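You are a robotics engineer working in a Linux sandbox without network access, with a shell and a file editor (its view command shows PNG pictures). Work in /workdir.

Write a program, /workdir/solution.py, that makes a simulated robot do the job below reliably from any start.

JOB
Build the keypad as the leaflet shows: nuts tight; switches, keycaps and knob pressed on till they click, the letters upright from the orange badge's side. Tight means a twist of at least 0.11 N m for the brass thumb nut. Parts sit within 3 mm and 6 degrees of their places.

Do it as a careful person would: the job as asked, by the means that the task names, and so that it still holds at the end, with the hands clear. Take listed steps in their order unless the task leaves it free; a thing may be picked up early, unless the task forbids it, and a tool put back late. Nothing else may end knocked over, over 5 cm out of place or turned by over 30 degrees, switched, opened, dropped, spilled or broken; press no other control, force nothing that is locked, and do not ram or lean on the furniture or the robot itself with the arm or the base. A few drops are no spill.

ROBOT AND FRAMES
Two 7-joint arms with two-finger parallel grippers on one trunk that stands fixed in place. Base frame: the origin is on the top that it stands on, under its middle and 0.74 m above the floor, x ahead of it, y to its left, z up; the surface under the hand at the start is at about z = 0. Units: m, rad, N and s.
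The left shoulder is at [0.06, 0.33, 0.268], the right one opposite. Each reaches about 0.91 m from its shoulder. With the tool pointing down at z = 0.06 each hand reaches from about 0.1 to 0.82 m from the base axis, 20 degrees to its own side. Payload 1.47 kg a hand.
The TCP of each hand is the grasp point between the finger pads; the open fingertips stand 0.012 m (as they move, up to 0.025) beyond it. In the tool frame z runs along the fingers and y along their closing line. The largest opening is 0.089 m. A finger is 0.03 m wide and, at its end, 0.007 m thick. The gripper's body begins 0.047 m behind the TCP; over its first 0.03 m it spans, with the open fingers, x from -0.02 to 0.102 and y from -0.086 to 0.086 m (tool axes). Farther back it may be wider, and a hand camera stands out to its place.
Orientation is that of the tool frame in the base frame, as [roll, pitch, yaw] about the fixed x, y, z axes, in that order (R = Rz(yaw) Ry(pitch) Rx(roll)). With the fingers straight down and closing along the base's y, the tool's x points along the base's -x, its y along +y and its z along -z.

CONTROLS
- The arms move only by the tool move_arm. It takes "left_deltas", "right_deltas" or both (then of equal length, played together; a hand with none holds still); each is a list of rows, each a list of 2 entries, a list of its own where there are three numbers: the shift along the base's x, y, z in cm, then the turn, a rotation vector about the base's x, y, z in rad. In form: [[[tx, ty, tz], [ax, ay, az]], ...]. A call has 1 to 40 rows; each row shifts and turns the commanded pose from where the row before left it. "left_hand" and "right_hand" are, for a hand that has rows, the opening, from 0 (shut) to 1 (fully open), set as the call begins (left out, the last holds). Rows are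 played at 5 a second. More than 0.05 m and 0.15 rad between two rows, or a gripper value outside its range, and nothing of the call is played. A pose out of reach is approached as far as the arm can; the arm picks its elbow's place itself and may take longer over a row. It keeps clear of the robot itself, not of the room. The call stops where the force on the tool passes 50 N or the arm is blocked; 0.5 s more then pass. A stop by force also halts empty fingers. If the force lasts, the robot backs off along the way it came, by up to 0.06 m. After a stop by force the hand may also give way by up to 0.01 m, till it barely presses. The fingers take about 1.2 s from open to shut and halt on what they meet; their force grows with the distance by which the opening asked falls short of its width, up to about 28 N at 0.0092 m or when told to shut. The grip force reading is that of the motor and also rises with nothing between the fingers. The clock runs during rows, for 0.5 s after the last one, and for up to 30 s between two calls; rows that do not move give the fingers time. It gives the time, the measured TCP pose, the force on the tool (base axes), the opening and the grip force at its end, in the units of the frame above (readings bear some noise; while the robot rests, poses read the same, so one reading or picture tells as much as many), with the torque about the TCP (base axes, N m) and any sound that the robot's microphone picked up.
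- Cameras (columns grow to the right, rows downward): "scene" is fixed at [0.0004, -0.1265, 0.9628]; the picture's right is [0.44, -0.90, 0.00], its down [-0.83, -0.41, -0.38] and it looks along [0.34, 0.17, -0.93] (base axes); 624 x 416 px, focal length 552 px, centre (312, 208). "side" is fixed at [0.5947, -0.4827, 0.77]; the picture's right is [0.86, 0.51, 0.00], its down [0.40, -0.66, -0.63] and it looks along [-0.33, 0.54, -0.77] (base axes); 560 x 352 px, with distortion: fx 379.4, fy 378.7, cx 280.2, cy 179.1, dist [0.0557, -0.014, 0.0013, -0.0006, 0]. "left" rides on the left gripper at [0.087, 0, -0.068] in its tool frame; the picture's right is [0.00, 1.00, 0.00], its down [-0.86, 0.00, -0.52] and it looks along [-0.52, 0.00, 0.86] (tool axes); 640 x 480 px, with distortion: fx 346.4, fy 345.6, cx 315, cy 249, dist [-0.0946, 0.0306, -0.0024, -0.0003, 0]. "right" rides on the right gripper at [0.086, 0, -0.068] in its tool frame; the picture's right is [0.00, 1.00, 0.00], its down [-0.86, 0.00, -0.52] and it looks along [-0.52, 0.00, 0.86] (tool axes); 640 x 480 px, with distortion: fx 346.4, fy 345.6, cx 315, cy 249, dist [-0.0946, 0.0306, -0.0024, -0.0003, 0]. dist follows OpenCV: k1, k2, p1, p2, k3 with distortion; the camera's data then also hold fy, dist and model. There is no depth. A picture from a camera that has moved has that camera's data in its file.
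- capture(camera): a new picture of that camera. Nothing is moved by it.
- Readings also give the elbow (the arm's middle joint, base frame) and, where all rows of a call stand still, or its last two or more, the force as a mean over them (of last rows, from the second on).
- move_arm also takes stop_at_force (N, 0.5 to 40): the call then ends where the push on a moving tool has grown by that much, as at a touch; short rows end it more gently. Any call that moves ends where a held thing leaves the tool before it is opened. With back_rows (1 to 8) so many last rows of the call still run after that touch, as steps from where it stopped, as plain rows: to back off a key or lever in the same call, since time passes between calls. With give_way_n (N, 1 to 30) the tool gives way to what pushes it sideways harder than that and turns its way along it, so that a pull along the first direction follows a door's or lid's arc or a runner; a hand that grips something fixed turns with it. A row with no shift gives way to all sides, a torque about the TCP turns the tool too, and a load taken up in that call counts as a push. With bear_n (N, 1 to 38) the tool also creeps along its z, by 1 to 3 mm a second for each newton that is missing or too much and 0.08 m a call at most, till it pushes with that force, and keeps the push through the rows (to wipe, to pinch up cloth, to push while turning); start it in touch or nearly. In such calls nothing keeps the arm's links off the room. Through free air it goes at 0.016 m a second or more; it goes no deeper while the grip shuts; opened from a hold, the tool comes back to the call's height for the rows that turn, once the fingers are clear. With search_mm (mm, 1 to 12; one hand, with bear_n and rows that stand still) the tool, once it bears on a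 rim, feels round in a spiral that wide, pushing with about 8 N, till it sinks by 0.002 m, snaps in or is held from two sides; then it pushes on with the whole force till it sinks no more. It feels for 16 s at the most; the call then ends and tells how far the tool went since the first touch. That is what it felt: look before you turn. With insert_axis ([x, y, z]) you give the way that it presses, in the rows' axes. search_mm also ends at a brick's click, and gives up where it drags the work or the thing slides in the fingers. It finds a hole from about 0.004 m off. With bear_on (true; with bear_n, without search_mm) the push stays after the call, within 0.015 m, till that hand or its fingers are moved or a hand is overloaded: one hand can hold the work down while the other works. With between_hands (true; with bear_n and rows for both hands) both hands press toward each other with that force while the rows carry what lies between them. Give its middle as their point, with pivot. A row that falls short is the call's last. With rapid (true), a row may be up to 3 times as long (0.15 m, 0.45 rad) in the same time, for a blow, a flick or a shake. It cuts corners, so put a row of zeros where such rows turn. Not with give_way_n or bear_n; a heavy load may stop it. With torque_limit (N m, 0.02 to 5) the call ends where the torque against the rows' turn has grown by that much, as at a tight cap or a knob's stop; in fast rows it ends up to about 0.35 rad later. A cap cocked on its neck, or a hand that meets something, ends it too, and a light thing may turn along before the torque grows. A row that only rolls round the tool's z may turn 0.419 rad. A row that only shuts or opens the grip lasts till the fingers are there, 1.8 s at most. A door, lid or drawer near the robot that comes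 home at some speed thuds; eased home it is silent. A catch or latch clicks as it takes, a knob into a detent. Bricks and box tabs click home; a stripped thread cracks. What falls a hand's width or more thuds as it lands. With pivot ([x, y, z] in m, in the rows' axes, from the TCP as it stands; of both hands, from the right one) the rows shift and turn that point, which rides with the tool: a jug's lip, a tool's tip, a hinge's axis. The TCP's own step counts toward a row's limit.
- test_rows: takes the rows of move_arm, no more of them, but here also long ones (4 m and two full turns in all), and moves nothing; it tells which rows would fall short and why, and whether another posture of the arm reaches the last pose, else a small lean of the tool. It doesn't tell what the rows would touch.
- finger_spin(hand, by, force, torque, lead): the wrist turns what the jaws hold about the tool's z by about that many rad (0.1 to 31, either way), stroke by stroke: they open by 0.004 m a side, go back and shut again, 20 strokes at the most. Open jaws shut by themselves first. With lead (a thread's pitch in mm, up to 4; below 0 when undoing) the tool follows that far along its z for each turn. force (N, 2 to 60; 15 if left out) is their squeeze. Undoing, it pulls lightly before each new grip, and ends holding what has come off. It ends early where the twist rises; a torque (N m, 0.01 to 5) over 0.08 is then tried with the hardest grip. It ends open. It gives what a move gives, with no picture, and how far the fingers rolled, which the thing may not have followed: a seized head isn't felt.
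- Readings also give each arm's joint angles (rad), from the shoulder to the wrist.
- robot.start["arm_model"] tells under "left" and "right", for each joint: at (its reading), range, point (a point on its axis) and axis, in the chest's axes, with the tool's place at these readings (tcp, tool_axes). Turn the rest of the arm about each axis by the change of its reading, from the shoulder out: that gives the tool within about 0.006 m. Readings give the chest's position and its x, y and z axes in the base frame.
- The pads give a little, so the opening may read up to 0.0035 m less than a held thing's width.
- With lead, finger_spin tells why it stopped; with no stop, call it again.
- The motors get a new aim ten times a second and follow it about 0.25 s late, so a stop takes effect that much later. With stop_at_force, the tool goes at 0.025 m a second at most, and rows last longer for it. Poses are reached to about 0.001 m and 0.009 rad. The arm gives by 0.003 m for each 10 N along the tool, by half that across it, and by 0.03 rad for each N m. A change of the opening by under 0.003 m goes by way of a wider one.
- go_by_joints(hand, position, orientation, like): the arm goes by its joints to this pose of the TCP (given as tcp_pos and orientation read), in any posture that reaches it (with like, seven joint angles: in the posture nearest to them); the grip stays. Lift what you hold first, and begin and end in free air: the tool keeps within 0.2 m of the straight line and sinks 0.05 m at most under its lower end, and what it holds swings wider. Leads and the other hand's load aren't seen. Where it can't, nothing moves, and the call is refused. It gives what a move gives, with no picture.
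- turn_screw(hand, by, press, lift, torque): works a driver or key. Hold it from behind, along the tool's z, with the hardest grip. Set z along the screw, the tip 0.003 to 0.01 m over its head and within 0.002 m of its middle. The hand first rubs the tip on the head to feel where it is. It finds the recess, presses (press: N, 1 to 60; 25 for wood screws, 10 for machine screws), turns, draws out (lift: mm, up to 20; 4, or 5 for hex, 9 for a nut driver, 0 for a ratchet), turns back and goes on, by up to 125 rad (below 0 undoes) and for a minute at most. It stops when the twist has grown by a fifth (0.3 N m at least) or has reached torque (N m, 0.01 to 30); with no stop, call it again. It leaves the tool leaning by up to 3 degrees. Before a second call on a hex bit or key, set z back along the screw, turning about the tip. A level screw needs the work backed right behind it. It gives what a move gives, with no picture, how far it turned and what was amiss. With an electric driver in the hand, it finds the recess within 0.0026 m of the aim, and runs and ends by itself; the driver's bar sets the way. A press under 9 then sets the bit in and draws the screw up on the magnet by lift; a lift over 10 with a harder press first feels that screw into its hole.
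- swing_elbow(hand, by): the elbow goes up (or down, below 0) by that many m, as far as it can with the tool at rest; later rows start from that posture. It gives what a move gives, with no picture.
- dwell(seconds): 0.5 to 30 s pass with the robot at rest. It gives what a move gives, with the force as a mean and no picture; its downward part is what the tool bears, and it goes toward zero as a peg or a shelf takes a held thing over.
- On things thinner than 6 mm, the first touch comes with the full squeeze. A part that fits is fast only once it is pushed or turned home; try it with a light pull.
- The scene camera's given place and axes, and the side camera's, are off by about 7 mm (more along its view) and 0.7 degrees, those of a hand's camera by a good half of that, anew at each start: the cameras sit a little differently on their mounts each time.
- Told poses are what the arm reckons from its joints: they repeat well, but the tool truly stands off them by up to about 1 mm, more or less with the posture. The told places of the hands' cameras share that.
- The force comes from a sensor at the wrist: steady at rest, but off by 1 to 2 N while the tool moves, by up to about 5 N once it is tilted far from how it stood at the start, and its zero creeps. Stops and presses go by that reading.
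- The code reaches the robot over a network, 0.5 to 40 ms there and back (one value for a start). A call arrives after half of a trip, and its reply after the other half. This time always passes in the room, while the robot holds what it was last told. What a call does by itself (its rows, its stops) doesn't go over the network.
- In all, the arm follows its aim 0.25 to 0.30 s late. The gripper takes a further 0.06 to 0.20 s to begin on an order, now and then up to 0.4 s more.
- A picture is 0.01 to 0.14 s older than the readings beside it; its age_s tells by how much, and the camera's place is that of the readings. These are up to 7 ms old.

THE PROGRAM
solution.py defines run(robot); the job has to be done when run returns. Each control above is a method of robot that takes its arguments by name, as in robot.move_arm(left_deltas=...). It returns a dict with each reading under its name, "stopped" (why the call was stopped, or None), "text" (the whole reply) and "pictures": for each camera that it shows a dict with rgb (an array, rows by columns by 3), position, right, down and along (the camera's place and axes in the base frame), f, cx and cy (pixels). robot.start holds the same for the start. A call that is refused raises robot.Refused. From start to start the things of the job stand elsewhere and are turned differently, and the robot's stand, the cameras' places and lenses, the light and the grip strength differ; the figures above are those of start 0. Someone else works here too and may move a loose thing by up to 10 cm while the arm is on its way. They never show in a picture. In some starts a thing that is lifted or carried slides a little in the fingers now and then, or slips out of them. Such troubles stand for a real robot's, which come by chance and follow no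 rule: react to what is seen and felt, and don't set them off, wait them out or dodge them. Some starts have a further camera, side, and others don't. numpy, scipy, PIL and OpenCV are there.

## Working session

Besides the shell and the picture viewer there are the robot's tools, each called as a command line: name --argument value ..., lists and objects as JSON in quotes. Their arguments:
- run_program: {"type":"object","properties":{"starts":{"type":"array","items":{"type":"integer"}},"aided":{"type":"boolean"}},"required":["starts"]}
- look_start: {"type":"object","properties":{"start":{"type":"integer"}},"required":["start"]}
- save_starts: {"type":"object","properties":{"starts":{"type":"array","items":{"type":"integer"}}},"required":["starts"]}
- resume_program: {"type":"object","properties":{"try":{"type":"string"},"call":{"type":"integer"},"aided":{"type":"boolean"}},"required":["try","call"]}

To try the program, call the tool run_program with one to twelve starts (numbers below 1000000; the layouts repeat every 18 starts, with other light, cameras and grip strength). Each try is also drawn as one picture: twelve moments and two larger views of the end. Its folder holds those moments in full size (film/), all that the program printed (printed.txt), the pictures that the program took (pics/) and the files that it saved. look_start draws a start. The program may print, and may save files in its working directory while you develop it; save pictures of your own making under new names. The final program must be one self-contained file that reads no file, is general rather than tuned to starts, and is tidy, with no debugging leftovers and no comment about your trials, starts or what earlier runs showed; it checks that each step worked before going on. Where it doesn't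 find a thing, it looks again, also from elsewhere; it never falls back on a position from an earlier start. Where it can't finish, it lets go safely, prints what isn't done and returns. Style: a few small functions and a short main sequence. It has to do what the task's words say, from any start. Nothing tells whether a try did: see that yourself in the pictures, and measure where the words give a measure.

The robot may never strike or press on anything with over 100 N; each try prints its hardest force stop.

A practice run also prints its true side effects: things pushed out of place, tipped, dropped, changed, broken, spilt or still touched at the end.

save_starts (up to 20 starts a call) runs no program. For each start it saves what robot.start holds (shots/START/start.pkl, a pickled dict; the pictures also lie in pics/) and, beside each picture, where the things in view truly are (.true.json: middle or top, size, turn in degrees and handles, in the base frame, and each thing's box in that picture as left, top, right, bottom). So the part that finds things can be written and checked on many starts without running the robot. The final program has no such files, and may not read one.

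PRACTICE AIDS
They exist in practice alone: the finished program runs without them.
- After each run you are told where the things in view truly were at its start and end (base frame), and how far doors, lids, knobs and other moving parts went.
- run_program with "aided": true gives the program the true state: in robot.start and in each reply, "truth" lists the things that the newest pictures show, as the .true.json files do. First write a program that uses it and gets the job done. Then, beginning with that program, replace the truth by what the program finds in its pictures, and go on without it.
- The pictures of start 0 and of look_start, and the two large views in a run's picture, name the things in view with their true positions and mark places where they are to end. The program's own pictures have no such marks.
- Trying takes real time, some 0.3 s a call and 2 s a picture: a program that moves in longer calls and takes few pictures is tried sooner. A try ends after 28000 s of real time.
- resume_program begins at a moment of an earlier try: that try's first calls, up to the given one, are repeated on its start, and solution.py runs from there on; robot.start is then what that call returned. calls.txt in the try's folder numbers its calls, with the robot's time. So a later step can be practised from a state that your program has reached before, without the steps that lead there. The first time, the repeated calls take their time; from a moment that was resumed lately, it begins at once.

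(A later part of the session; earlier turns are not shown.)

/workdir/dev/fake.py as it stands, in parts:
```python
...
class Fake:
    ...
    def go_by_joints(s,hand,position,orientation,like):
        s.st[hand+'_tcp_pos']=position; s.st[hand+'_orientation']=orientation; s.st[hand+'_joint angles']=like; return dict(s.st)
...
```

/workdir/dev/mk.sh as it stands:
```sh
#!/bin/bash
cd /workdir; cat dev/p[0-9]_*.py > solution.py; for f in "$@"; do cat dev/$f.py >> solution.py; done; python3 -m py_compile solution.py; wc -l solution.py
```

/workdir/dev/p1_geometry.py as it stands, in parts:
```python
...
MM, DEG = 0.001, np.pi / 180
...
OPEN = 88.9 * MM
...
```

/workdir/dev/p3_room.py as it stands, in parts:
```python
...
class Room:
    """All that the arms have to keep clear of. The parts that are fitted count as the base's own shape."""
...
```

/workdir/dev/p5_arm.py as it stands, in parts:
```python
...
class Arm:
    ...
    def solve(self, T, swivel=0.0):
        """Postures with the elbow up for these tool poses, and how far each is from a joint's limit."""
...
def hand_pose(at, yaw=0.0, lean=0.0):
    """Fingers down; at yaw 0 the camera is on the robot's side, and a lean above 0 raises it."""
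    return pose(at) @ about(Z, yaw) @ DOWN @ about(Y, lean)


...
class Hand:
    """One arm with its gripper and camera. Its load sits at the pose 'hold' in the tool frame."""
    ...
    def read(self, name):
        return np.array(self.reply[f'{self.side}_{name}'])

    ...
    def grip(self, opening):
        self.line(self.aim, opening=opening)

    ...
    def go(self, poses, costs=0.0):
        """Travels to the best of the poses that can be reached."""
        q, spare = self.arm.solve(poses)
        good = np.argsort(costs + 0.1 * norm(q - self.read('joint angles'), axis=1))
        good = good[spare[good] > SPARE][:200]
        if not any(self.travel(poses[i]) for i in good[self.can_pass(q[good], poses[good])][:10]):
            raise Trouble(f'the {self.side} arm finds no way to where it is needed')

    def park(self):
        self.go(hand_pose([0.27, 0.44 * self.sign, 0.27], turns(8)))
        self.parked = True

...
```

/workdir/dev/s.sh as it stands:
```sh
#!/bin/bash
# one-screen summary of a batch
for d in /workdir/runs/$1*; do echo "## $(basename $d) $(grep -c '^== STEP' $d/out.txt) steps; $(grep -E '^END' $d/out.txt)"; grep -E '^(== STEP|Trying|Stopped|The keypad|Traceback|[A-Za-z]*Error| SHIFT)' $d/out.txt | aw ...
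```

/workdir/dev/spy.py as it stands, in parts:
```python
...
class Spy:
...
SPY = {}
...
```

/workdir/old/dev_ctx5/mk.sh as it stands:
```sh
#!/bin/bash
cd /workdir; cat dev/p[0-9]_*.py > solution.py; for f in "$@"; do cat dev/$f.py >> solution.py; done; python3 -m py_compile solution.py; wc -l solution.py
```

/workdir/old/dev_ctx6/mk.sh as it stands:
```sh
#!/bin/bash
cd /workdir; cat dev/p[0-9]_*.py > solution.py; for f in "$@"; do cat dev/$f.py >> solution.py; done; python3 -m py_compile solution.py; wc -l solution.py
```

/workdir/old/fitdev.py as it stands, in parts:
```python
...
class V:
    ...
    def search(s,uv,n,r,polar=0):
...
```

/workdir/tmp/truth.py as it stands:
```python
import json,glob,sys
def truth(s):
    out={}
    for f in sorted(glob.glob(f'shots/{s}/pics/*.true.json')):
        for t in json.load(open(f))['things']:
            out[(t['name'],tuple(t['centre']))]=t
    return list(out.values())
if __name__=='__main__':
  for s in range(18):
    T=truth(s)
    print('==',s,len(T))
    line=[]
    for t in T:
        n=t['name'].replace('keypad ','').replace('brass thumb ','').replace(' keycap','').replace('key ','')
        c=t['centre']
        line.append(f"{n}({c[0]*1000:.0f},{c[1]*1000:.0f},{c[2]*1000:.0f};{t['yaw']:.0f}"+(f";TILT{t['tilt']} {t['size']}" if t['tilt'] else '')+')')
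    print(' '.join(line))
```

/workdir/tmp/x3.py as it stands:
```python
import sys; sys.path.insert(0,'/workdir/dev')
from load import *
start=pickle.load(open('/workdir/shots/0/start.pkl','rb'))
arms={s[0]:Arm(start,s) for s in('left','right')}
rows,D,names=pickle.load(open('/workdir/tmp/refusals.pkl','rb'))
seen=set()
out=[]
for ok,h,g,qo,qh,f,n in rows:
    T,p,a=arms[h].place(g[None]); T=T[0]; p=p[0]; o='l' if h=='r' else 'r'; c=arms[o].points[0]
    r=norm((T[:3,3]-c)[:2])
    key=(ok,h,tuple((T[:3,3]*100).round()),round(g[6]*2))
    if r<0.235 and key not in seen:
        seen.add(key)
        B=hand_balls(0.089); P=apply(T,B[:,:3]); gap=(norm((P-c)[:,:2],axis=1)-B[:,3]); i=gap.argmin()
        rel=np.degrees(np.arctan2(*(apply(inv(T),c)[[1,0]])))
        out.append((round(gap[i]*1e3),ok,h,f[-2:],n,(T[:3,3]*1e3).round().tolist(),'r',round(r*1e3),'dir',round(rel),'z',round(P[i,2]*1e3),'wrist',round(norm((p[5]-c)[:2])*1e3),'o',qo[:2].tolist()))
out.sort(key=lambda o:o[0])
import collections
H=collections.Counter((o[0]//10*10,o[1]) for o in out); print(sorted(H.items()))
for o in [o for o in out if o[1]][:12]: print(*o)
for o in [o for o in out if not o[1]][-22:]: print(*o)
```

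```bash
cd /workdir && dev/s.sh 020; python3 tmp/x2.py; python3 tmp/x3.py; grep -h REFUSED runs/020_*/out.txt | sed 's/.*\] //' | sort | uniq -c | sort -rn | head
```

```text
## 020_start36 5 steps; END calls 388 t 885 cpu 34 MB 235
nut: the nut is not where it was seen.|19x nut: the right arm finds no way to where it is needed.|nut: Stopped: the nut could not be fitted. Not done: nut, switch, switch, switch, switch, |
## 020_start37 5 steps; END calls 323 t 1400 cpu 36 MB 235
foam: shift base|nut: shift nut|nut: the nut does not sit in its place.|nut: the right arm was stopped: stopped (right hand): the held thing left the tool; the co|nut: the nut is not where it was seen.|nut: shift nut|3x nut: the nut met something on its way down.|nut: the right arm was stopped: stopped (right hand): the held thing left the tool; the co|12x nut: the nut met something on its way down.|nut: Stopped: the nut could not be fitted. Not done: nut, switch, switch, switch, switch, |
## 020_start38 6 steps; END calls 469 t 1407 cpu 28 MB 233
foam: the left arm finds no way to where it is needed.|nut: shift nut|20x switch: the right arm finds no way to where it is needed.|switch: Stopped: the switch could not be fitted. Not done: switch, switch, switch, switch,|
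## 020_start39 15 steps; END calls 676 t 1923 cpu 45 MB 233
2x nut: shift nut|20x white: the left arm finds no way to where it is needed.|white: Stopped: the white could not be fitted. Not done: white, knob|
## 020_start41 16 steps; END calls 837 t 3050 cpu 63 MB 229
6x foam: the left arm finds no way to where it is needed.|foam: shift base|nut: shift nut|nut: the nut no longer lies as it did.|nut: shift nut|nut: the nut no longer lies as it did.|nut: shift nut|nut: the nut did not come tight.|2x switch: shift switch|switch: the switch does not sit in its place.|switch: shift switch|switch: the base no longer lies as it did.|switch: the switch does not sit in its place.|switch: shift switch|
## 020_start42 16 steps; END calls 455 t 1976 cpu 36 MB 229
switch: shift switch|blue: shift blue|knob: The keypad is built.|
## 020_start43 16 steps; END calls 483 t 2075 cpu 38 MB 233
3x switch: shift switch|knob: The keypad is built.|
## 020_start44 10 steps; END calls 605 t 1599 cpu 41 MB 233
switch: shift switch|switch: the fingers met something on their way to the switch.|3x switch: shift switch|20x switch: the left arm finds no way to where it is needed.|switch: Stopped: the switch could not be fitted. Not done: switch, red, green, yellow, blu|
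## 020_start46 2 steps; END calls 585 t 1111 cpu 47 MB 229
foam: shift base|3x circuit: the left arm finds no way to where it is needed.|circuit: shift circuit|circuit: the left arm finds no way to where it is needed.|circuit: shift circuit|circuit: the left arm finds no way to where it is needed.|10x circuit: shift circuit|circuit: the left arm finds no way to where it is needed.|3x circuit: shift circuit|circuit: Stopped: the circuit could not be fitted. Not done: circuit, plate, nut, nut, swi|
## 020_start47 16 steps; END calls 520 t 2212 cpu 40 MB 229
nut: shift nut|nut: the nut did not come tight.|switch: shift switch|red: shift red|knob: shift knob|knob: The keypad is built.|
[[ 60.1 330.2 267.9]
 [ 60.1 330.2 267.9]
 [ 25.9 359.1 557.5]
 [ 71.9 334.9 565.3]
 [376.5 170.2 506.9]
 [376.5 170.2 506.9]
 [443.1 133.5 409.9]] [[-3.054 -2.025 -3.054 -0.052 -3.054 -1.658 -3.054]
 [ 3.054  2.059  3.054  3.159  3.054  3.107  3.054]] [ 0.702 -0.153 -0.214  2.11  -0.034  1.18  -2.638]
('up', 'col') min accepted 378 explains 25 only 0
('up', 'wr') min accepted 491 explains 36 only 6
('up', 'cam') min accepted 421 explains 2 only 0
('up', 'br') min accepted 208 explains 19 only 0
('fore', 'col') min accepted 137 explains 194 only 0
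('fore', 'up') min accepted 137 explains 194 only 0
('fore', 'fore') min accepted 162 explains 25 only 0
('fore', 'wr') min accepted 157 explains 119 only 8
('fore', 'hand') min accepted 150 explains 2 only 0
('fore', 'cam') min accepted 87 explains 4 only 0
('fore', 'pole') min accepted 62 explains 2 only 2
('wr', 'col') min accepted 119 explains 103 only 0
('wr', 'up') min accepted 119 explains 102 only 0
('wr', 'fore') min accepted 162 explains 25 only 0
('wr', 'wr') min accepted 140 explains 49 only 0
('wr', 'hand') min accepted 97 explains 69 only 0
('wr', 'cam') min accepted 87 explains 4 only 0
('hand', 'col') min accepted 133 explains 242 only 101
('hand', 'up') min accepted 142 explains 6 only 0
('hand', 'fore') min accepted 263 explains 9 only 0
('hand', 'wr') min accepted 148 explains 15 only 0
('hand', 'hand') min accepted 97 explains 69 only 0
('hand', 'cam') min accepted 147 explains 79 only 0
('cam', 'col') min accepted 86 explains 28 only 4
('cam', 'up') min accepted 125 explains 70 only 13
('cam', 'fore') min accepted 261 explains 4 only 0
('cam', 'wr') min accepted 147 explains 10 only 0
('cam', 'cam') min accepted 130 explains 18 only 2
2302 1268 unexplained 796
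('020_start36', '177') r [ 1.36  1.02  0.    1.   -0.    1.12 -1.25] [(('up', 'wr'), 492, 491), (('fore', 'col'), 144, 137)]
('020_start38', '214') r [1.42 0.51 0.   1.86 0.   0.77 1.42] [(('hand', 'col'), 136, 133), (('wr', 'col'), 136, 119)]
('020_start38', '307') r [1.4  0.46 0.   1.89 0.   0.79 0.88] [(('hand', 'col'), 149, 133), (('wr', 'col'), 149, 119)]
('020_start38', '401') r [1.42 0.51 0.   1.86 0.   0.77 1.42] [(('hand', 'col'), 136, 133), (('wr', 'col'), 136, 119)]
('020_start39', '441') l [1.45 0.45 0.   1.92 0.   0.77 1.98] [(('hand', 'col'), 136, 133), (('wr', 'col'), 136, 119)]
('020_start39', '539') l [1.43 0.38 0.   1.95 0.   0.81 1.43] [(('hand', 'col'), 150, 133), (('hand', 'up'), 167, 142)]
('020_start39', '640') l [1.43 0.41 0.   1.91 0.   0.82 2.47] [(('hand', 'col'), 143, 133), (('hand', 'up'), 161, 142)]
('020_start41', '107') l [1.48 0.21 0.   2.06 0.   0.87 0.44] [(('cam', 'up'), 139, 125), (('hand', 'up'), 171, 142)]
('020_start44', '305') r [ 1.47  0.29  0.    2.13 -0.13  0.71 -1.61] [(('hand', 'col'), 175, 133), (('hand', 'up'), 195, 142)]
('020_start44', '421') l [ 1.63  0.3   0.    2.17 -0.    0.66  1.63] [(('wr', 'pole'), 119, 98), (('hand', 'col'), 174, 133)]
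('020_start44', '499') l [ 1.63  0.3   0.    2.23 -0.    0.61  1.11] [(('wr', 'pole'), 106, 98), (('fore', 'br'), 207, 186)]
('020_start44', '577') l [ 1.54  0.39  0.    2.1  -0.    0.66 -2.12] [(('hand', 'col'), 157, 133), (('fore', 'br'), 219, 186)]
('020_start47', '478') l [ 1.44  0.42  0.    1.97 -0.39  0.72 -1.55] [(('hand', 'col'), 152, 133), (('wr', 'col'), 152, 119)]
[((40, 0), 3), ((50, 0), 40), ((60, 0), 42), ((60, 1), 6), ((70, 0), 50), ((70, 1), 15), ((80, 0), 48), ((80, 1), 17), ((90, 0), 30), ((90, 1), 21), ((100, 0), 21), ((100, 1), 10), ((110, 0), 8), ((110, 1), 12), ((120, 0), 7), ((120, 1), 10), ((130, 0), 1), ((130, 1), 8), ((140, 1), 4), ((150, 0), 1), ((150, 1), 3), ((160, 0), 1), ((160, 1), 1)]
60 1 l 46 186 [185.0, -378.0, 105.0] r 134 dir -39 z 185 wrist 115 o [-0.5, -0.87]
61 1 r 38 314 [184.0, 213.0, 74.0] r 171 dir 14 z 155 wrist 223 o [-0.5, -0.86]
65 1 l 39 463 [159.0, -181.0, 71.0] r 179 dir 4 z 151 wrist 240 o [-0.49, -0.87]
68 1 r 38 417 [188.0, 207.0, 58.0] r 178 dir 14 z 139 wrist 229 o [-0.5, -0.86]
69 1 l 39 345 [205.0, -258.0, 83.0] r 161 dir -88 z 146 wrist 195 o [-0.48, -0.87]
69 1 l 39 409 [159.0, -175.0, 58.0] r 184 dir 2 z 138 wrist 245 o [-0.49, -0.87]
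70 1 r 38 199 [183.0, 198.0, 60.0] r 180 dir -13 z 141 wrist 231 o [-0.5, -0.86]
70 1 r 38 223 [188.0, 204.0, 57.0] r 179 dir 15 z 137 wrist 228 o [-0.5, -0.86]
70 1 r 38 338 [190.0, 206.0, 58.0] r 180 dir 14 z 138 wrist 228 o [-0.5, -0.86]
70 1 l 46 534 [254.0, -387.0, 121.0] r 202 dir 160 z 347 wrist 133 o [-0.5, -0.87]
71 1 r 38 262 [181.0, 194.0, 57.0] r 182 dir -13 z 137 wrist 232 o [-0.5, -0.86]
73 1 l 46 508 [260.0, -373.0, 118.0] r 204 dir -161 z 343 wrist 112 o [-0.5, -0.87]
108 0 l 46 92 [231.0, -364.0, 122.0] r 174 dir -49 z 202 wrist 157 o [-0.5, -0.87]
108 0 l 46 164 [231.0, -364.0, 126.0] r 174 dir -49 z 206 wrist 157 o [-0.5, -0.87]
108 0 l 47 447 [126.0, -168.0, 53.0] r 174 dir -158 z 153 wrist 244 o [-0.48, -0.87]
109 0 r 36 148 [258.0, 358.0, 50.0] r 200 dir -98 z 135 wrist 183 o [-0.48, -0.87]
110 0 l 46 131 [220.0, -380.0, 108.0] r 167 dir 38 z 214 wrist 208 o [-0.5, -0.87]
111 0 l 41 86 [75.0, -139.0, 172.0] r 192 dir -116 z 234 wrist 268 o [-0.49, -0.87]
113 0 l 41 134 [99.0, -157.0, 79.0] r 177 dir -149 z 180 wrist 253 o [-0.49, -0.87]
113 0 l 44 397 [80.0, -145.0, 46.0] r 185 dir -54 z 131 wrist 259 o [-0.48, -0.87]
114 0 l 47 448 [99.0, -156.0, 53.0] r 178 dir 133 z 115 wrist 252 o [-0.48, -0.87]
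115 0 l 44 488 [37.0, -146.0, 63.0] r 185 dir 52 z 125 wrist 260 o [-0.48, -0.87]
117 0 r 36 147 [266.0, 359.0, 61.0] r 208 dir 82 z 146 wrist 189 o [-0.48, -0.87]
119 0 l 46 168 [258.0, -332.0, 97.0] r 198 dir -119 z 182 wrist 190 o [-0.5, -0.87]
120 0 l 44 368 [32.0, -142.0, 50.0] r 190 dir 52 z 112 wrist 265 o [-0.48, -0.87]
120 0 l 46 491 [259.0, -333.0, 94.0] r 198 dir -120 z 179 wrist 190 o [-0.5, -0.87]
121 0 l 41 38 [108.0, -148.0, 136.0] r 188 dir 165 z 236 wrist 261 o [-0.49, -0.87]
125 0 l 41 36 [114.0, -151.0, 133.0] r 187 dir 137 z 233 wrist 256 o [-0.49, -0.87]
126 0 l 46 498 [263.0, -325.0, 212.0] r 203 dir -121 z 297 wrist 197 o [-0.5, -0.87]
127 0 l 46 543 [263.0, -325.0, 111.0] r 203 dir -122 z 195 wrist 197 o [-0.5, -0.87]
129 0 l 41 59 [112.0, -141.0, 149.0] r 196 dir 166 z 249 wrist 268 o [-0.49, -0.87]
132 0 r 36 146 [275.0, 363.0, 56.0] r 217 dir -68 z 140 wrist 196 o [-0.48, -0.87]
154 0 l 46 145 [278.0, -347.0, 91.0] r 218 dir -145 z 192 wrist 202 o [-0.5, -0.87]
161 0 l 46 490 [285.0, -346.0, 105.0] r 225 dir -146 z 205 wrist 208 o [-0.5, -0.87]
   1268 it found no way there; nothing moved
```

```bash
cd /workdir && python3 tmp/truth.py | cut -c1-700
```

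```text
== 0 16
base(315,50,22;-90) foam strip(413,120,19;-90) circuit board(234,-191,18;1) switch plate(335,288,20;0) nut(419,-20,14;-96) nut(263,384,6;135) switch(234,54,16;123) switch(269,65,16;92) switch(261,-139,16;-160) switch(397,-170,16;176) switch(348,-81,16;-16) red(128,92,6;30) green(490,-207,6;161) yellow(168,17,6;-139) blue(237,-11,14;-90) white(210,-142,14;117)
== 1 16
base(271,-22,22;-159) foam strip(413,120,19;-90) circuit board(413,-100,27;-90) switch plate(335,288,20;0) nut(147,194,6;110) nut(235,215,14;73) switch(180,274,7;159;TILT99 [0.016, 0.016, 0.016]) switch(135,81,8;-162) switch(151,352,8;106) switch(255,-300,8;19) switch(324,-159,16;18) red(193,-157,11;125;TILT27 [0.018, 0.018, 0.012]) green(259,77,14;-16) yellow(132,-190,6;-134) blue(256,-212,14;-123) white(294,-294,6;95)
== 2 16
base(315,50,22;-90) foam strip(413,120,19;-90) circuit board(347,-110,18;3) switch plate(335,288,20;0) nut(193,-87,8;-83;TILT50 [0.017, 0.017, 0.011]) nut(166,45,6;-21) switch(205,358,8;-32) switch(451,372,8;69) switch(256,-197,16;-149) switch(166,-243,8;25) switch(169,220,8;-117) red(150,-102,6;-124) green(271,-158,14;122) yellow(185,-9,6;106) blue(122,195,6;47) white(206,58,14;58)
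== 3 16
base(295,-101,22;81) foam strip(413,-30,19;-90) circuit board(413,-250,27;-90) switch plate(335,138,20;0) nut(118,-30,6;66) nut(78,-22,6;117) switch(139,13,8;-91) switch(271,74,16;33) switch(474,195,8;-41) switch(217,-306,16;-161) switch(210,51,16;-117) red(368,-107,14;-165) green(208,-261,14;119) yellow(215,-116,14;142) blue(213,-183,14;-7) white(143,-201,6;-12)
== 4 16
base(315,0,22;-90) foam strip(413,70,19;-90) circuit board(413,-150,27;-90) switch plate(335,238,20;0) nut(220,297,6;-108) nut(127,-110,6;77) switch(319,191,16;-125) switch(184,-157,8;-104) switch(176,126,8;19) switch(129,-192,8;20) switch(148,-233,8;-63) red(260,-317,6;102) green(130,-149,6;-35) yellow(278,-209,14;51) blue(429,-334,6;-99) white(295,-254,14;165)
== 5 16
base(100,-155,18;113;TILT4 [0.2, 0.052, 0.027]) foam strip(363,-30,19;-90) circuit board(291,-338,18;3) switch plate(285,138,20;0) nut(88,-24,6;95) nut(262,-15,14;-74) switch(142,52,12;137;TILT42 [0.016, 0.016, 0.016]) switch(281,190,8;69) switch(302,-194,16;-106) switch(102,58,8;39) switch(266,-52,16;-59) red(149,-451,6;23) green(243,-90,14;43) yellow(282,-371,14;-19) blue(221,1,14;159) white(269,-141,14;-149)
== 6 16
base(315,-50,22;-90) foam strip(413,20,19;-90) circuit board(281,-336,17;-40;TILT5 [0.196, 0.042, 0.02]) switch plate(335,188,20;0) nut(195,242,6;-123) nut(172,-54,6;-144) switch(271,74,16;144) switch(138,30,8;-9) switch(77,93,8;-139) switch(213,-191,16;98) switch(189,-103,8;19) red(291,-216,14;-25) green(366,-119,14;-173) yellow(376,-166,14;-104) blue(123,-34,6;-104) white(232,-112,14;-171)
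== 7 16
base(330,-57,22;-104) foam strip(413,20,19;-90) circuit board(413,-200,27;-90) switch plate(335,188,20;0) nut(137,-76,6;63) nut(154,138,6;-125) switch(167,-3,8;-83) switch(312,83,16;24) switch(179,164,7;-82;TILT127 [0.016, 0.016, 0.016]) switch(320,306,8;84) switch(127,-30,8;35) red(269,-314,14;-164) green(237,-136,14;16) yellow(202,-232,14;-10) blue(319,-351,6;-102) white(340,-254,14;130)
== 8 16
base(265,0,22;-90) foam strip(363,70,19;-90) circuit board(363,-150,27;-90) switch plate(285,238,20;0) nut(319,-18,14;-88) nut(183,-69,14;7) switch(139,-38,9;49;TILT12 [0.016, 0.016, 0.016]) switch(51,-161,8;-47) switch(106,1,8;-48) switch(190,-134,16;132) switch(135,164,7;92;TILT99 [0.016, 0.016, 0.016]) red(202,75,14;16) green(161,-244,14;-163) yellow(74,-200,6;134) blue(305,-141,14;30) white(109,52,6;126)
== 9 16
base(341,135,22;-97) foam strip(413,120,19;-90) circuit board(413,-100,27;-90) switch plate(335,288,20;0) nut(201,94,14;172) nut(234,-61,14;-126) switch(281,355,7;-36;TILT99 [0.016, 0.016, 0.016]) switch(278,224,16;-133) switch(331,-205,16;107) switch(88,96,8;79) switch(248,-186,16;-88) red(210,-104,14;54) green(157,245,6;-11) yellow(499,-217,6;-80) blue(346,-113,14;170) white(312,-258,6;67)
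== 10 16
base(271,-24,21;12;TILT1 [0.2, 0.052, 0.027]) foam strip(413,-30,19;-90) circuit board(234,-373,18;-145) switch plate(335,138,20;0) nut(176,161,6;-74) nut(67,81,6;-78) switch(360,191,9;63;TILT10 [0.016, 0.016, 0.016]) switch(213,-218,16;174) switch(409,275,8;40) switch(178,86,7;172;TILT99 [0.016, 0.016, 0.016]) switch(90,-21,8;-172) red(217,-437,6;111) green(463,-437,6;38) yellow(336,-151,14;-120) blue(365,-277,14;-175) white(140,-10,6;-158)
== 11 16
base(296,-101,22;88) foam strip(413,20,19;-90) circuit board(380,-248,23;-92;TILT14 [0.196, 0.042, 0.02]) switch plate(335,188,20;0) nut(363,-81,14;-14) nut(101,-21,6;79) switch(231,-160,16;37) switch(223,0,16;92) switch(179,45,7;-1;TILT99 [0.016, 0.016, 0.016]) switch(212,-255,16;162) switch(154,-11,8;124) red(340,-344,6;-126) green(166,-132,6;19) yellow(233,-292,14;137) blue(290,-320,14;137) white(125,-142,6;-28)
== 12 16
base(265,0,22;-90) foam strip(363,70,19;-90) circuit board(317,-300,15;-166;TILT7 [0.196, 0.042, 0.02]) switch plate(285,238,20;0) nut(72,9,6;180) nut(387,-83,14;-103) switch(113,-29,8;142) switch(203,11,16;-61) switch(99,214,8;0) switch(126,-163,7;-81;TILT127 [0.016, 0.016, 0.016]) switch(311,-193,16;37) red(212,-191,14;-7) green(118,54,6;-70) yellow(292,-136,14;128) blue(70,-257,6;-113) white(119,102,6;-98)
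== 13 16
base(143,33,14;-86) foam strip(413,70,19;-90) circuit board(412,-267,20;-89;TILT6 [0.196, 0.042, 0.02]) switch plate(335,238,20;0) nut(293,102,14;-138) nut(277,334,6;134) switch(222,-26,16;-127) switch(350,-117,16;129) switch(224,26,16;-101) switch(300,191,16;17) switch(138,-106,8;104) red(363,41,14;63) green(363,122,14;128) yellow(483,-239,6;77) blue(250,-309,6;-28) white(341,-46,14;75)
== 14 16
base(265,-132,22;-91) foam strip(363,70,19;-90) circuit board(363,-150,27;-90) switch plate(285,238,20;0) nut(162,260,14;170) nut(54,172,6;11) switch(213,-57,16;-180) switch(256,151,16;100) switch(111,-42,8;-101) switch(117,12,8;-60) switch(173,195,16;18) red(107,-102,6;30) green(303,86,14;-84) yellow(439,-288,6;-139) blue(179,-215,14;-114) white(268,-327,6;36)
== 15 16
base(315,0,22;-90) foam strip(413,70,19;-90) circuit board(333,-190,23;-1;TILT3 [0.196, 0.042, 0.02]) switch plate(335,238,20;0) nut(157,-143,6;116) nut(109,154,6;111) switch(366,-84,16;135) switch(248,-128,16;49) switch(284,-124,16;-157) switch(438,-51,16;59) switch(393,-257,16;21) red(124,63,6;-40) green(194,79,12;-149;TILT45 [0.018, 0.018, 0.012]) yellow(242,29,14;-54) blue(186,-83,6;168) white(321,-285,12;-34;TILT33 [0.018, 0.018, 0.012])
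== 16 16
base(315,-50,22;-90) foam strip(413,20,19;-90) circuit board(413,-200,27;-90) switch plate(335,188,20;0) nut(115,-12,6;108) nut(220,283,6;-96) switch(258,-9,16;19) switch(122,-155,8;-94) switch(352,-297,16;163) switch(368,-43,16;30) switch(178,-326,7;-48;TILT99 [0.016, 0.016, 0.016]) red(140,-236,6;66) green(201,-183,14;-54) yellow(431,-366,6;72) blue(187,-85,6;44) white(241,-224,14;-141)
== 17 16
base(265,0,22;-90) foam strip(363,70,19;-90) circuit board(344,-134,26;-90;TILT25 [0.196, 0.042, 0.02]) switch plate(285,238,20;0) nut(156,357,6;138) nut(122,-7,6;6) switch(210,157,16;-94) switch(212,-56,16;-173) switch(169,-260,16;-18) switch(102,-95,8;60) switch(446,-236,8;67) red(356,-356,6;57) green(207,42,14;49) yellow(60,-117,6;-41) blue(144,123,12;-122;TILT30 [0.018, 0.018, 0.012]) white(391,-311,6;-71;TILT180 [0.018, 0.018, 0.012])
```

```bash
cd /workdir && cat dev/lab.py | head -60; cat dev/e1.py | head -40; grep -rh "test_rows" runs/*/calls.txt | head -3
```

```text
exec(open('/workdir/dev/load.py').read())
KIND={'keypad base':'base','foam strip':'foam','keypad circuit board':'circuit','switch plate':'plate','brass thumb nut':'nut','key switch':'switch','volume knob':'knob',**{c+' keycap':c for c in CAPS}}
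def true_pose(t): return pose([*t['centre'][:2],t['foot_top_z'][0]],t['yaw']*DEG*Z)
def board_of(L):
    f=[t for l in L for t in (l['truth'] or []) if 'foam' in t['name']][0]['centre']
    return pose([f[0]-0.09,f[1]-0.07,0],-90*DEG*Z)
RUNS=[f'018_start{s}' for s in (19,21,25,26,29,30,34,35)]
def run(robot):
    robot = Spy(robot); room = Room()
    hands = [Hand(robot, s, room) for s in ('left', 'right')]
    hands[0].other, hands[1].other = hands[1], hands[0]
    T0 = robot.start['truth']
    for h in hands:
        h.line(hand_pose([0.3, 0.3 * h.sign, 0.3]), 0.04)
    for h in hands: h.parked=True
    for h in hands: h.park()
    for h in hands:
        for n,(x, y, yaw) in enumerate(((0.3, 0.09, 0), (0.3, 0.3, 20), (0.28, 0.36, 180), (0.23, 0.1, 180))):
            h.go(hand_pose([[x, y * h.sign, 0.27]], yaw * DEG * h.sign))
            if n == 0:
                shots = []
                for w in (0.022, 0.05, OPEN):
                    h.grip(w); robot.tag = 'finger'; v = h.look(); shots.append((robot.last_pic, h.width))
                h.mount, miss, cnt = fit_mount(shots, MOUNT); print('mount', (inv(MOUNT) @ h.mount)[:3, 3] * 1e3, round(miss, 2), cnt)
            robot.tag = 'survey'; h.look()
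            T0 = T0 + [t for t in robot.truth if not any(u['name'] == t['name'] and np.allclose(u['centre'], t['centre'], atol=0.004) for u in T0)]
    foam = [t for t in T0 if 'foam' in t['name']][0]['centre']
    board = pose([foam[0] - 0.09, foam[1] - 0.07, 0], -90 * DEG * Z)
    room.things += [Thing('board', board), Thing('leaflet', board @ pose([-0.04, 0.14, 0]), [Solid('paper', ring(0, 520, 200, at=(0, 97)), ring(262, 520, 3, at=(0, 149)))])]
    for t in sorted(T0, key=lambda t: -t['centre'][1]):
        print('PART', t['name'], t['centre'], t['yaw'], t['tilt'])
        c = np.array(t['centre']); h = hands[int(c[1] < 0)]; robot.tag = t; eyes = []
        try:
            for k in range(2):
                eyes.append(h.look_at(c, eyes, 0.13 if max(t['size']) < 0.05 else 0.2).eye)
        except Trouble as e: print('TROUBLE', e)
    for h in hands: h.park()
22 19.2 s test_rows
22 19.5 s test_rows
3 8.4 s test_rows
```

look_start --start 12

```text
time_s: 0.0
left_tcp_pos: [0.4081, 0.2174, 0.2555]
left_orientation: [-3.14, 0.0, -3.14]
left_force: [0.0, 0.0, 0.0]
left_ft_torque: [0.0, 0.0, 0.0]
left_width: 0.0888
left_grasp_force: 0.1
left_joint angles: [0.646, -0.386, -0.293, 2.327, -0.115, 1.189, -2.724]
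left_elbow: [0.0179, 0.38, 0.558]
right_tcp_pos: [0.3789, -0.1002, 0.3521]
right_orientation: [3.14, 0.002, 3.142]
right_force: [0.0, 0.0, 0.0]
right_ft_torque: [0.0, 0.0, 0.0]
right_width: 0.0888
right_grasp_force: 0.1
right_joint angles: [0.902, -0.297, -0.232, 1.981, -0.068, 1.449, -2.454]
right_elbow: [0.0469, -0.3661, 0.5631]
chest position: [-0.0001, 0.0, 0.2679]
chest axes: [[1.0, 0.0, 0.0], [0.0, 1.0, 0.0], [0.0, 0.0, 1.0]]
pictures: runs/021_start12/pics/000_scene.png, runs/021_start12/pics/000_right.png, runs/021_start12/pics/000_left.png, runs/021_start12/pics/000_side.png
```

View /workdir/runs/021_start12/pics/000_side.png

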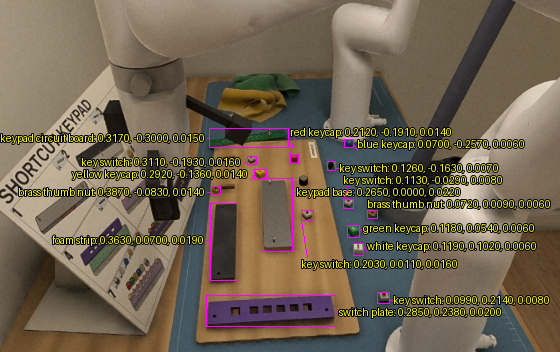

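View /workdir/runs/021_start12/pics/000_scene.png

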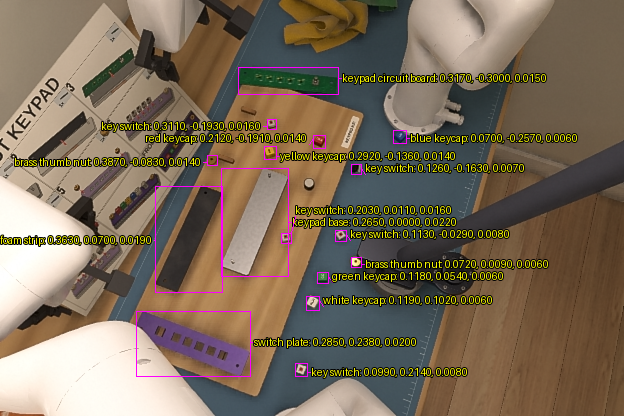

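```bash
cd /workdir && cp -r dev old/dev_ctx7 && cat > dev/e2.py <<'EOF'


def run(robot):
    SPY['r'] = robot = Spy(robot); room = Room()
    hands = [Hand(robot, s, room) for s in ('left', 'right')]
    hands[0].other, hands[1].other = hands[1], hands[0]
    for h in hands: h.park()
    for h in hands: h.grip(0.026)
    col = np.array([0.06, -0.33, 0.05])
    def jump(h, T):
        q, spare = h.arm.solve(T[None])
        if spare[0] < 0: return 'ik'
        try: h.reply = robot.r.go_by_joints(hand=h.side, position=T[:3, 3].tolist(), like=q[0].tolist(), orientation=Rotation.from_matrix(T[:3, :3]).as_euler('xyz').tolist())
        except robot.Refused as e: return 'no'
        h.aim, h.parked = T, False
        return 'ok' if not h.reply['stopped'] else 'STOP'
    for h in hands[::-1]:
        for phi in (65, 20, -20):
            for yaw, lean in ((0, 0), (180, 0), (180, -20), (0, 35), (0, 55)):
                u = np.array([np.cos(phi * DEG), np.sin(phi * DEG), 0])
                at = lambda r: hand_pose(col + r * u, (phi + yaw) * DEG, lean * DEG)
                try: h.go(at(0.27)[None])
                except Trouble: print('RES', h.side, phi, yaw, lean, 'no start'); continue
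                r = robot.r.test_rows(**{h.side + '_deltas': [[(-u * 0.5).tolist(), [0, 0, 0]]] * 40})
                print('RES', h.side, phi, yaw, lean, 'ROWS', r['text'][:420].replace('\n', ' / '))
                out = []
                for rr in np.arange(0.06, 0.26, 0.015):
                    out.append(jump(h, at(rr)))
                    if out[-1] in ('ok', 'STOP'): break
                print('RES    planner', round(rr * 1e3), out[-1], out.count('ik'), h.read('joint angles').round(2).tolist())
                jump(h, at(0.27))
EOF
dev/mk.sh spy e2
```

```text
1472 solution.py
```

run_program --starts '[4]'

```text
start 4: the program ran to its end; ended at 8 s after 4 calls; force stops 0; side effects: none; picture: runs/022_start4/film.png
truly, at the start (base frame, m): keypad base middle [0.315, 0.0, 0.022], turned -90.0 degrees; foam strip middle [0.413, 0.07, 0.019], turned -90.0 degrees; keypad circuit board middle [0.413, -0.15, 0.027], turned -90.0 degrees; switch plate middle [0.335, 0.238, 0.02], turned 0.0 degrees; brass thumb nut middle [0.22, 0.297, 0.006], turned -108.0 degrees; brass thumb nut middle [0.127, -0.11, 0.006], turned 77.0 degrees; key switch middle [0.319, 0.191, 0.016], turned -125.0 degrees; key switch middle [0.184, -0.157, 0.008], turned -104.0 degrees; key switch middle [0.176, 0.126, 0.008], turned 19.0 degrees; key switch middle [0.129, -0.192, 0.008], turned 20.0 degrees; key switch middle [0.148, -0.233, 0.008], turned -63.0 degrees; red keycap middle [0.26, -0.317, 0.006], turned 102.0 degrees; green keycap middle [0.13, -0.149, 0.006], turned -35.0 degrees; yellow keycap middle [0.278, -0.209, 0.014], turned 51.0 degrees; blue keycap middle [0.429, -0.334, 0.006], turned -99.0 degrees; white keycap middle [0.295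, -0.254, 0.014], turned 165.0 degrees
truly, at the end (base frame, m): keypad base middle [0.315, 0.0, 0.022], turned -90.0 degrees; foam strip middle [0.413, 0.07, 0.019], turned -90.0 degrees; keypad circuit board middle [0.413, -0.15, 0.027], turned -90.0 degrees; switch plate middle [0.335, 0.238, 0.02], turned 0.0 degrees; brass thumb nut middle [0.22, 0.297, 0.006], turned -108.0 degrees; brass thumb nut middle [0.127, -0.11, 0.006], turned 77.0 degrees; key switch middle [0.319, 0.191, 0.016], turned -125.0 degrees; key switch middle [0.184, -0.157, 0.008], turned -104.0 degrees; key switch middle [0.176, 0.126, 0.008], turned 19.0 degrees; key switch middle [0.129, -0.192, 0.008], turned 20.0 degrees; key switch middle [0.148, -0.233, 0.008], turned -63.0 degrees; red keycap middle [0.26, -0.317, 0.006], turned 102.0 degrees; green keycap middle [0.13, -0.149, 0.006], turned -35.0 degrees; yellow keycap middle [0.278, -0.209, 0.014], turned 51.0 degrees; blue keycap middle [0.429, -0.334, 0.006], turned -99.0 degrees; white keycap middle [0.295, -0.254, 0.014], turned 165.0 degrees
```

```bash
cd /workdir && cut -c1-200 runs/022_start4/out.txt | head -40; cat runs/022_start4/printed.txt | head
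```

```text
    #1 go l [269.6 439.9 269.7] y45 l0  F[-0.2  0.1  0.2] Tz 0.0 w 88.8 q [-0.43, -0.87, -0.04, 2.61, -0.03, 1.4, -2.81] t 2/2/0  
    #2 go r [ 269.8 -439.8  269.9] y-90 l-0  F[0.4 0.  0.3] Tz 0.0 w 88.8 q [-0.49, -0.87, 0.01, 2.61, 0.0, 1.4, -2.06] t 5/5/0  
    #3 mo l [270.  439.6 269.7] y45 l-0 _hand=0.292 F[0.4 0.  0. ] Tz 0.0 w 26.1 q [-0.42, -0.87, -0.04, 2.61, -0.03, 1.4, -2.8] t 7/7/0  
    #4 mo r [ 269.9 -439.7  270. ] y-90 l-0 _hand=0.292 F[0.5 0.  0. ] Tz 0.0 w 25.7 q [-0.49, -0.87, 0.01, 2.61, 0.0, 1.4, -2.06] t 8/9/0  
RES right 65 0 0 no start
RES right 65 180 0 no start
RES right 65 180 -20 no start
RES right 65 0 35 no start
RES right 65 0 55 no start
RES right 20 0 0 no start
RES right 20 180 0 no start
RES right 20 180 -20 no start
RES right 20 0 35 no start
RES right 20 0 55 no start
RES right -20 0 0 no start
RES right -20 180 0 no start
RES right -20 180 -20 no start
RES right -20 0 35 no start
RES right -20 0 55 no start
RES left 65 0 0 no start
RES left 65 180 0 no start
RES left 65 180 -20 no start
RES left 65 0 35 no start
RES left 65 0 55 no start
RES left 20 0 0 no start
RES left 20 180 0 no start
RES left 20 180 -20 no start
RES left 20 0 35 no start
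RES left 20 0 55 no start
RES left -20 0 0 no start
RES left -20 180 0 no start
RES left -20 180 -20 no start
RES left -20 0 35 no start
RES left -20 0 55 no start
```

```bash
cd /workdir && sed -i 's/col = np.array(\[0.06, -0.33, 0.05\])/col = np.array([0.06, -0.33, 0.065])/' dev/e2.py && dev/mk.sh spy e2
```

```text
1472 solution.py
```

run_program --starts '[4]'

```text
start 4: the program ran to its end; ended at 98 s after 126 calls; force stops 0; side effects: none; picture: runs/023_start4/film.png
truly, at the start (base frame, m): keypad base middle [0.315, 0.0, 0.022], turned -90.0 degrees; foam strip middle [0.413, 0.07, 0.019], turned -90.0 degrees; keypad circuit board middle [0.413, -0.15, 0.027], turned -90.0 degrees; switch plate middle [0.335, 0.238, 0.02], turned 0.0 degrees; brass thumb nut middle [0.22, 0.297, 0.006], turned -108.0 degrees; brass thumb nut middle [0.127, -0.11, 0.006], turned 77.0 degrees; key switch middle [0.319, 0.191, 0.016], turned -125.0 degrees; key switch middle [0.184, -0.157, 0.008], turned -104.0 degrees; key switch middle [0.176, 0.126, 0.008], turned 19.0 degrees; key switch middle [0.129, -0.192, 0.008], turned 20.0 degrees; key switch middle [0.148, -0.233, 0.008], turned -63.0 degrees; red keycap middle [0.26, -0.317, 0.006], turned 102.0 degrees; green keycap middle [0.13, -0.149, 0.006], turned -35.0 degrees; yellow keycap middle [0.278, -0.209, 0.014], turned 51.0 degrees; blue keycap middle [0.429, -0.334, 0.006], turned -99.0 degrees; white keycap middle [0.295, -0.254, 0.014], turned 165.0 degrees
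truly, at the end (base frame, m): keypad base middle [0.315, 0.0, 0.022], turned -90.0 degrees; foam strip middle [0.413, 0.07, 0.019], turned -90.0 degrees; keypad circuit board middle [0.413, -0.15, 0.027], turned -90.0 degrees; switch plate middle [0.335, 0.238, 0.02], turned 0.0 degrees; brass thumb nut middle [0.22, 0.297, 0.006], turned -108.0 degrees; brass thumb nut middle [0.102, -0.044, 0.006], turned 97.0 degrees; key switch middle [0.319, 0.191, 0.016], turned -125.0 degrees; key switch middle [0.184, -0.157, 0.008], turned -104.0 degrees; key switch middle [0.176, 0.126, 0.008], turned 19.0 degrees; key switch middle [0.129, -0.192, 0.008], turned 20.0 degrees; key switch middle [0.148, -0.233, 0.008], turned -63.0 degrees; red keycap middle [0.26, -0.317, 0.006], turned 102.0 degrees; green keycap middle [0.13, -0.149, 0.006], turned -35.0 degrees; yellow keycap middle [0.278, -0.209, 0.014], turned 51.0 degrees; blue keycap middle [0.429, -0.334, 0.006], turned -99.0 degrees; white keycap middle [0.295, -0.254, 0.014], turned 165.0 degrees
```

```bash
cd /workdir && grep RES runs/023_start4/out.txt | cut -c1-420; tail -2 runs/023_start4/out.txt | cut -c1-300
```

```text
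RES right 65 0 0 no start
RES right 65 180 0 ROWS right hand would fall short: row 23, 24, 25, 26, 27, 28, 29, 30, 31, 32, 33, 34, 35, 36, 37, 38, 39, 40 (row 23: joint 2, 4 at its end (1 is at the shoulder); short by 0.006 m and 0.0 rad; no clear posture reaches the last pose from here)
RES    planner 210 ok 10 [1.13, -0.67, 0.0, 3.14, 0.01, 0.68, -0.0]
RES right 65 180 -20 ROWS right hand would fall short: row 34, 35, 36, 37, 38, 39, 40 (row 34: the arm would meet the robot's body; short by 0.005 m and 0.0 rad; no clear posture reaches the last pose from here)
RES    planner 120 ok 4 [1.13, -0.74, 0.01, 3.13, 0.0, 1.1, 0.0]
RES right 65 0 35 no start
RES right 65 0 55 no start
RES right 20 0 0 no start
RES right 20 180 0 ROWS right hand would fall short: row 23, 24, 25, 26, 27, 28, 29, 30, 31, 32, 33, 34, 35, 36, 37, 38, 39, 40 (row 23: joint 2, 4 at its end (1 is at the shoulder); short by 0.007 m and 0.0 rad; no clear posture reaches the last pose from here)
RES    planner 210 ok 10 [0.35, -0.67, 0.0, 3.14, 0.0, 0.68, -0.0]
RES right 20 180 -20 ROWS right hand would fall short: row 34, 35, 36, 37, 38, 39, 40 (row 34: the arm would meet the robot's body; short by 0.003 m and 0.0 rad; no clear posture reaches the last pose from here)
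RES    planner 120 ok 4 [0.34, -0.74, 0.01, 3.13, 0.01, 1.1, -0.01]
RES right 20 0 35 no start
RES right 20 0 55 no start
RES right -20 0 0 no start
RES right -20 180 0 ROWS right hand would fall short: row 23, 24, 25, 26, 27, 28, 29, 30, 31, 32, 33, 34, 35, 36, 37, 38, 39, 40 (row 23: joint 2, 4 at its end (1 is at the shoulder); short by 0.007 m and 0.0 rad; no clear posture reaches the last pose from here)
RES    planner 210 ok 10 [-0.34, -0.68, -0.01, 3.14, -0.01, 0.67, 0.0]
RES right -20 180 -20 ROWS right hand would fall short: row 34, 35, 36, 37, 38, 39, 40 (row 34: the arm would meet the robot's body; short by 0.005 m and 0.0 rad; no clear posture reaches the last pose from here)
RES    planner 120 ok 4 [-0.34, -0.74, -0.02, 3.13, -0.01, 1.1, 0.01]
RES right -20 0 35 no start
RES right -20 0 55 no start
RES left 65 0 0 ROWS left hand would fall short: row 20, 21, 22, 23, 24, 25, 26, 27, 28, 29, 30, 31, 32, 33, 34, 35, 36, 37, 38, 39, 40 (row 20: the arm would meet the other arm; short by 0.005 m and 0.0 rad; no clear posture reaches the last pose from here)
RES    planner 180 ok 0 [1.38, 0.35, 0.04, 2.1, -0.02, 0.7, -0.57]
RES left 65 180 0 ROWS left hand would fall short: row 20, 21, 22, 23, 24, 25, 26, 27, 28, 29, 30, 31, 32, 33, 34, 35, 36, 37, 38, 39, 40 (row 20: the arm would meet the other arm; short by 0.005 m and 0.0 rad; no clear posture reaches the last pose from here)
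RES    planner 180 ok 0 [1.38, 0.35, 0.04, 2.1, -0.02, 0.7, 2.58]
RES left 65 180 -20 ROWS left hand would fall short: row 33, 34, 35, 36, 37, 38, 39, 40 (row 33: the arm would meet the other arm; short by 0.004 m and 0.0 rad; no clear posture reaches the last pose from here)
RES    planner 120 ok 0 [1.46, 0.38, 0.01, 2.15, 0.52, 0.35, 2.13]
RES left 65 0 35 ROWS left hand would fall short: row 35, 36, 37, 38, 39, 40 (row 35: the arm would meet the other arm; short by 0.005 m and 0.0 rad; no clear posture reaches the last pose from here)
RES    planner 105 ok 0 [1.44, 0.4, 0.06, 2.14, 1.39, 0.27, -1.82]
RES left 65 0 55 ROWS left hand would fall short: row 34, 35, 36, 37, 38, 39, 40 (row 34: the arm would meet the robot's body; short by 0.004 m and 0.0 rad; no clear posture reaches the last pose from here)
RES    planner 105 ok 0 [1.36, 0.41, 0.02, 2.2, 2.1, 0.59, -2.59]
RES left 20 0 0 ROWS left hand would fall short: row 19, 20, 21, 22, 23, 24, 25, 26, 27, 28, 29, 30, 31, 32, 33, 34, 35, 36, 37, 38, 39, 40 (row 19: the arm would meet the robot's body; short by 0.005 m and 0.0 rad; no clear posture reaches the last pose from here)
RES    planner 180 ok 0 [1.27, 0.7, 0.04, 1.53, -0.03, 0.92, -1.48]
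RES left 20 180 0 ROWS left hand would fall short: row 28, 29, 30, 31, 32, 33, 34, 35, 36, 37, 38, 39, 40 (row 28: the arm would meet the other arm; short by 0.005 m and 0.0 rad; no clear posture reaches the last pose from here)
RES    planner 165 ok 0 [1.31, 0.7, 0.01, 1.52, -0.01, 0.92, 1.67]
RES left 20 180 -20 ROWS left hand would fall short: row 34, 35, 36, 37, 38, 39, 40 (row 34: the arm would meet the robot's body; short by 0.005 m and 0.0 rad; no clear posture reaches the last pose from here)
RES    planner 120 ok 0 [1.3, 0.71, -0.01, 1.53, 0.45, 0.92, 1.36]
RES left 20 0 35 ROWS left hand would fall short: row 33, 34, 35, 36, 37, 38, 39, 40 (row 33: the arm would meet the other arm; short by 0.005 m and 0.0 rad; no clear posture reaches the last pose from here)
RES    planner 120 ok 0 [1.17, 0.75, 0.06, 1.52, 0.69, 1.0, -2.0]
RES left 20 0 55 ROWS left hand would fall short: row 33, 34, 35, 36, 37, 38, 39, 40 (row 33: the arm would meet the robot's body; short by 0.005 m and 0.0 rad; no clear posture reaches the last pose from here)
RES    planner 120 ok 0 [1.13, 0.87, -0.05, 1.43, 1.06, 1.28, -2.26]
RES left -20 0 0 no start
RES left -20 180 0 no start
RES left -20 180 -20 no start
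RES left -20 0 35 no start
RES left -20 0 55 no start
RES left -20 0 35 no start
RES left -20 0 55 no start
```

```bash
cd /workdir && cat > dev/e2.py <<'EOF'


def run(robot):
    SPY['r'] = robot = Spy(robot); room = Room()
    hands = [Hand(robot, s, room) for s in ('left', 'right')]
    hands[0].other, hands[1].other = hands[1], hands[0]
    for h in hands: h.park()
    h = hands[1]
    for phi in (50,):
        u = np.array([np.cos(phi * DEG), np.sin(phi * DEG), 0])
        at = lambda r, z, yaw, lean: hand_pose(np.array([0.06, -0.33, z]) + r * u, (phi + yaw) * DEG, lean * DEG)
        for yaw, lean in ((-15, 55), (-45, 55), (-75, 55), (-15, 35), (-45, 35), (-15, 75), (180, -25), (150, -25)):
            try: h.go(at(0.2, 0.08, yaw, lean)[None])
            except Trouble: print('RES', phi, yaw, lean, 'no start'); continue
            out = []
            for width in (0.0, 0.04, OPEN):
                h.grip(width)
                for z in (0.1, 0.06, 0.035, 0.015):
                    rows = [[((at(0.15, z, yaw, lean) - h.aim)[:3, 3] * 100).tolist(), [0, 0, 0]]] + [[(-u * 0.25).tolist(), [0, 0, 0]]] * 39
                    r = robot.r.test_rows(**{h.side + '_deltas': rows})
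                    m = re.search(r'\(row (\d+): (.*?); short by ([\d.]+)', r['text'])
                    out.append(f'{150 - 2.5 * (int(m[1]) - 1) + 1000 * float(m[3]):.0f}{m[2].split()[-1][0]}' if m else r['text'][:30])
                out.append('|')
            print('RES', phi, yaw, lean, *out)
EOF
dev/mk.sh spy e2
```

```text
1465 solution.py
```

run_program --starts '[4]'

```text
start 4: the program ran to its end; ended at 40 s after 82 calls; force stops 0; side effects: none; picture: runs/024_start4/film.png
truly, at the start (base frame, m): keypad base middle [0.315, 0.0, 0.022], turned -90.0 degrees; foam strip middle [0.413, 0.07, 0.019], turned -90.0 degrees; keypad circuit board middle [0.413, -0.15, 0.027], turned -90.0 degrees; switch plate middle [0.335, 0.238, 0.02], turned 0.0 degrees; brass thumb nut middle [0.22, 0.297, 0.006], turned -108.0 degrees; brass thumb nut middle [0.127, -0.11, 0.006], turned 77.0 degrees; key switch middle [0.319, 0.191, 0.016], turned -125.0 degrees; key switch middle [0.184, -0.157, 0.008], turned -104.0 degrees; key switch middle [0.176, 0.126, 0.008], turned 19.0 degrees; key switch middle [0.129, -0.192, 0.008], turned 20.0 degrees; key switch middle [0.148, -0.233, 0.008], turned -63.0 degrees; red keycap middle [0.26, -0.317, 0.006], turned 102.0 degrees; green keycap middle [0.13, -0.149, 0.006], turned -35.0 degrees; yellow keycap middle [0.278, -0.209, 0.014], turned 51.0 degrees; blue keycap middle [0.429, -0.334, 0.006], turned -99.0 degrees; white keycap middle [0.295, -0.254, 0.014], turned 165.0 degrees
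truly, at the end (base frame, m): keypad base middle [0.315, 0.0, 0.022], turned -90.0 degrees; foam strip middle [0.413, 0.07, 0.019], turned -90.0 degrees; keypad circuit board middle [0.413, -0.15, 0.027], turned -90.0 degrees; switch plate middle [0.335, 0.238, 0.02], turned 0.0 degrees; brass thumb nut middle [0.22, 0.297, 0.006], turned -108.0 degrees; brass thumb nut middle [0.127, -0.11, 0.006], turned 77.0 degrees; key switch middle [0.319, 0.191, 0.016], turned -125.0 degrees; key switch middle [0.184, -0.157, 0.008], turned -104.0 degrees; key switch middle [0.176, 0.126, 0.008], turned 19.0 degrees; key switch middle [0.129, -0.192, 0.008], turned 20.0 degrees; key switch middle [0.148, -0.233, 0.008], turned -63.0 degrees; red keycap middle [0.26, -0.317, 0.006], turned 102.0 degrees; green keycap middle [0.13, -0.149, 0.006], turned -35.0 degrees; yellow keycap middle [0.278, -0.209, 0.014], turned 51.0 degrees; blue keycap middle [0.429, -0.334, 0.006], turned -99.0 degrees; white keycap middle [0.295, -0.254, 0.014], turned 165.0 degrees
```

```bash
cd /workdir && grep RES runs/024_start4/out.txt | cut -c1-420; tail -2 runs/024_start4/out.txt | cut -c1-300
```

```text
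RES 50 -15 55 no start
RES 50 -45 55 94b 96b 96b 83b | 110b 115b 115b 96b | 116b 126b 126b 110b |
RES 50 -75 55 100b 114b 114b 114b | 112b 123b 124b 124b | 129b 136b 136b 130b |
RES 50 -15 35 no start
RES 50 -45 35 102b 99b 100b 100b | 113b 114b 110b 102b | 115b 126b 126b 115b |
RES 50 -15 75 no start
RES 50 180 -25 100b 100b 94b 85b | 100b 100b 94b 85b | 84b 88b 86b 82b |
RES 50 150 -25 98b 98b 93b 90b | 112b 112b 106b 102b | 104b 116b 114b 104b |
    #22 mo r [ 188.  -176.7   80.2] y-160 l-25 _hand=1.0 F[ 0.5 -0.5 -0.4] Tz -0.04 w 88.8 q [0.72, -0.32, -0.0, 2.82, 0.18, 1.06, 0.25] t 40/109/1  
RES 50 150 -25 98b 98b 93b 90b | 112b 112b 106b 102b | 104b 116b 114b 104b |
```

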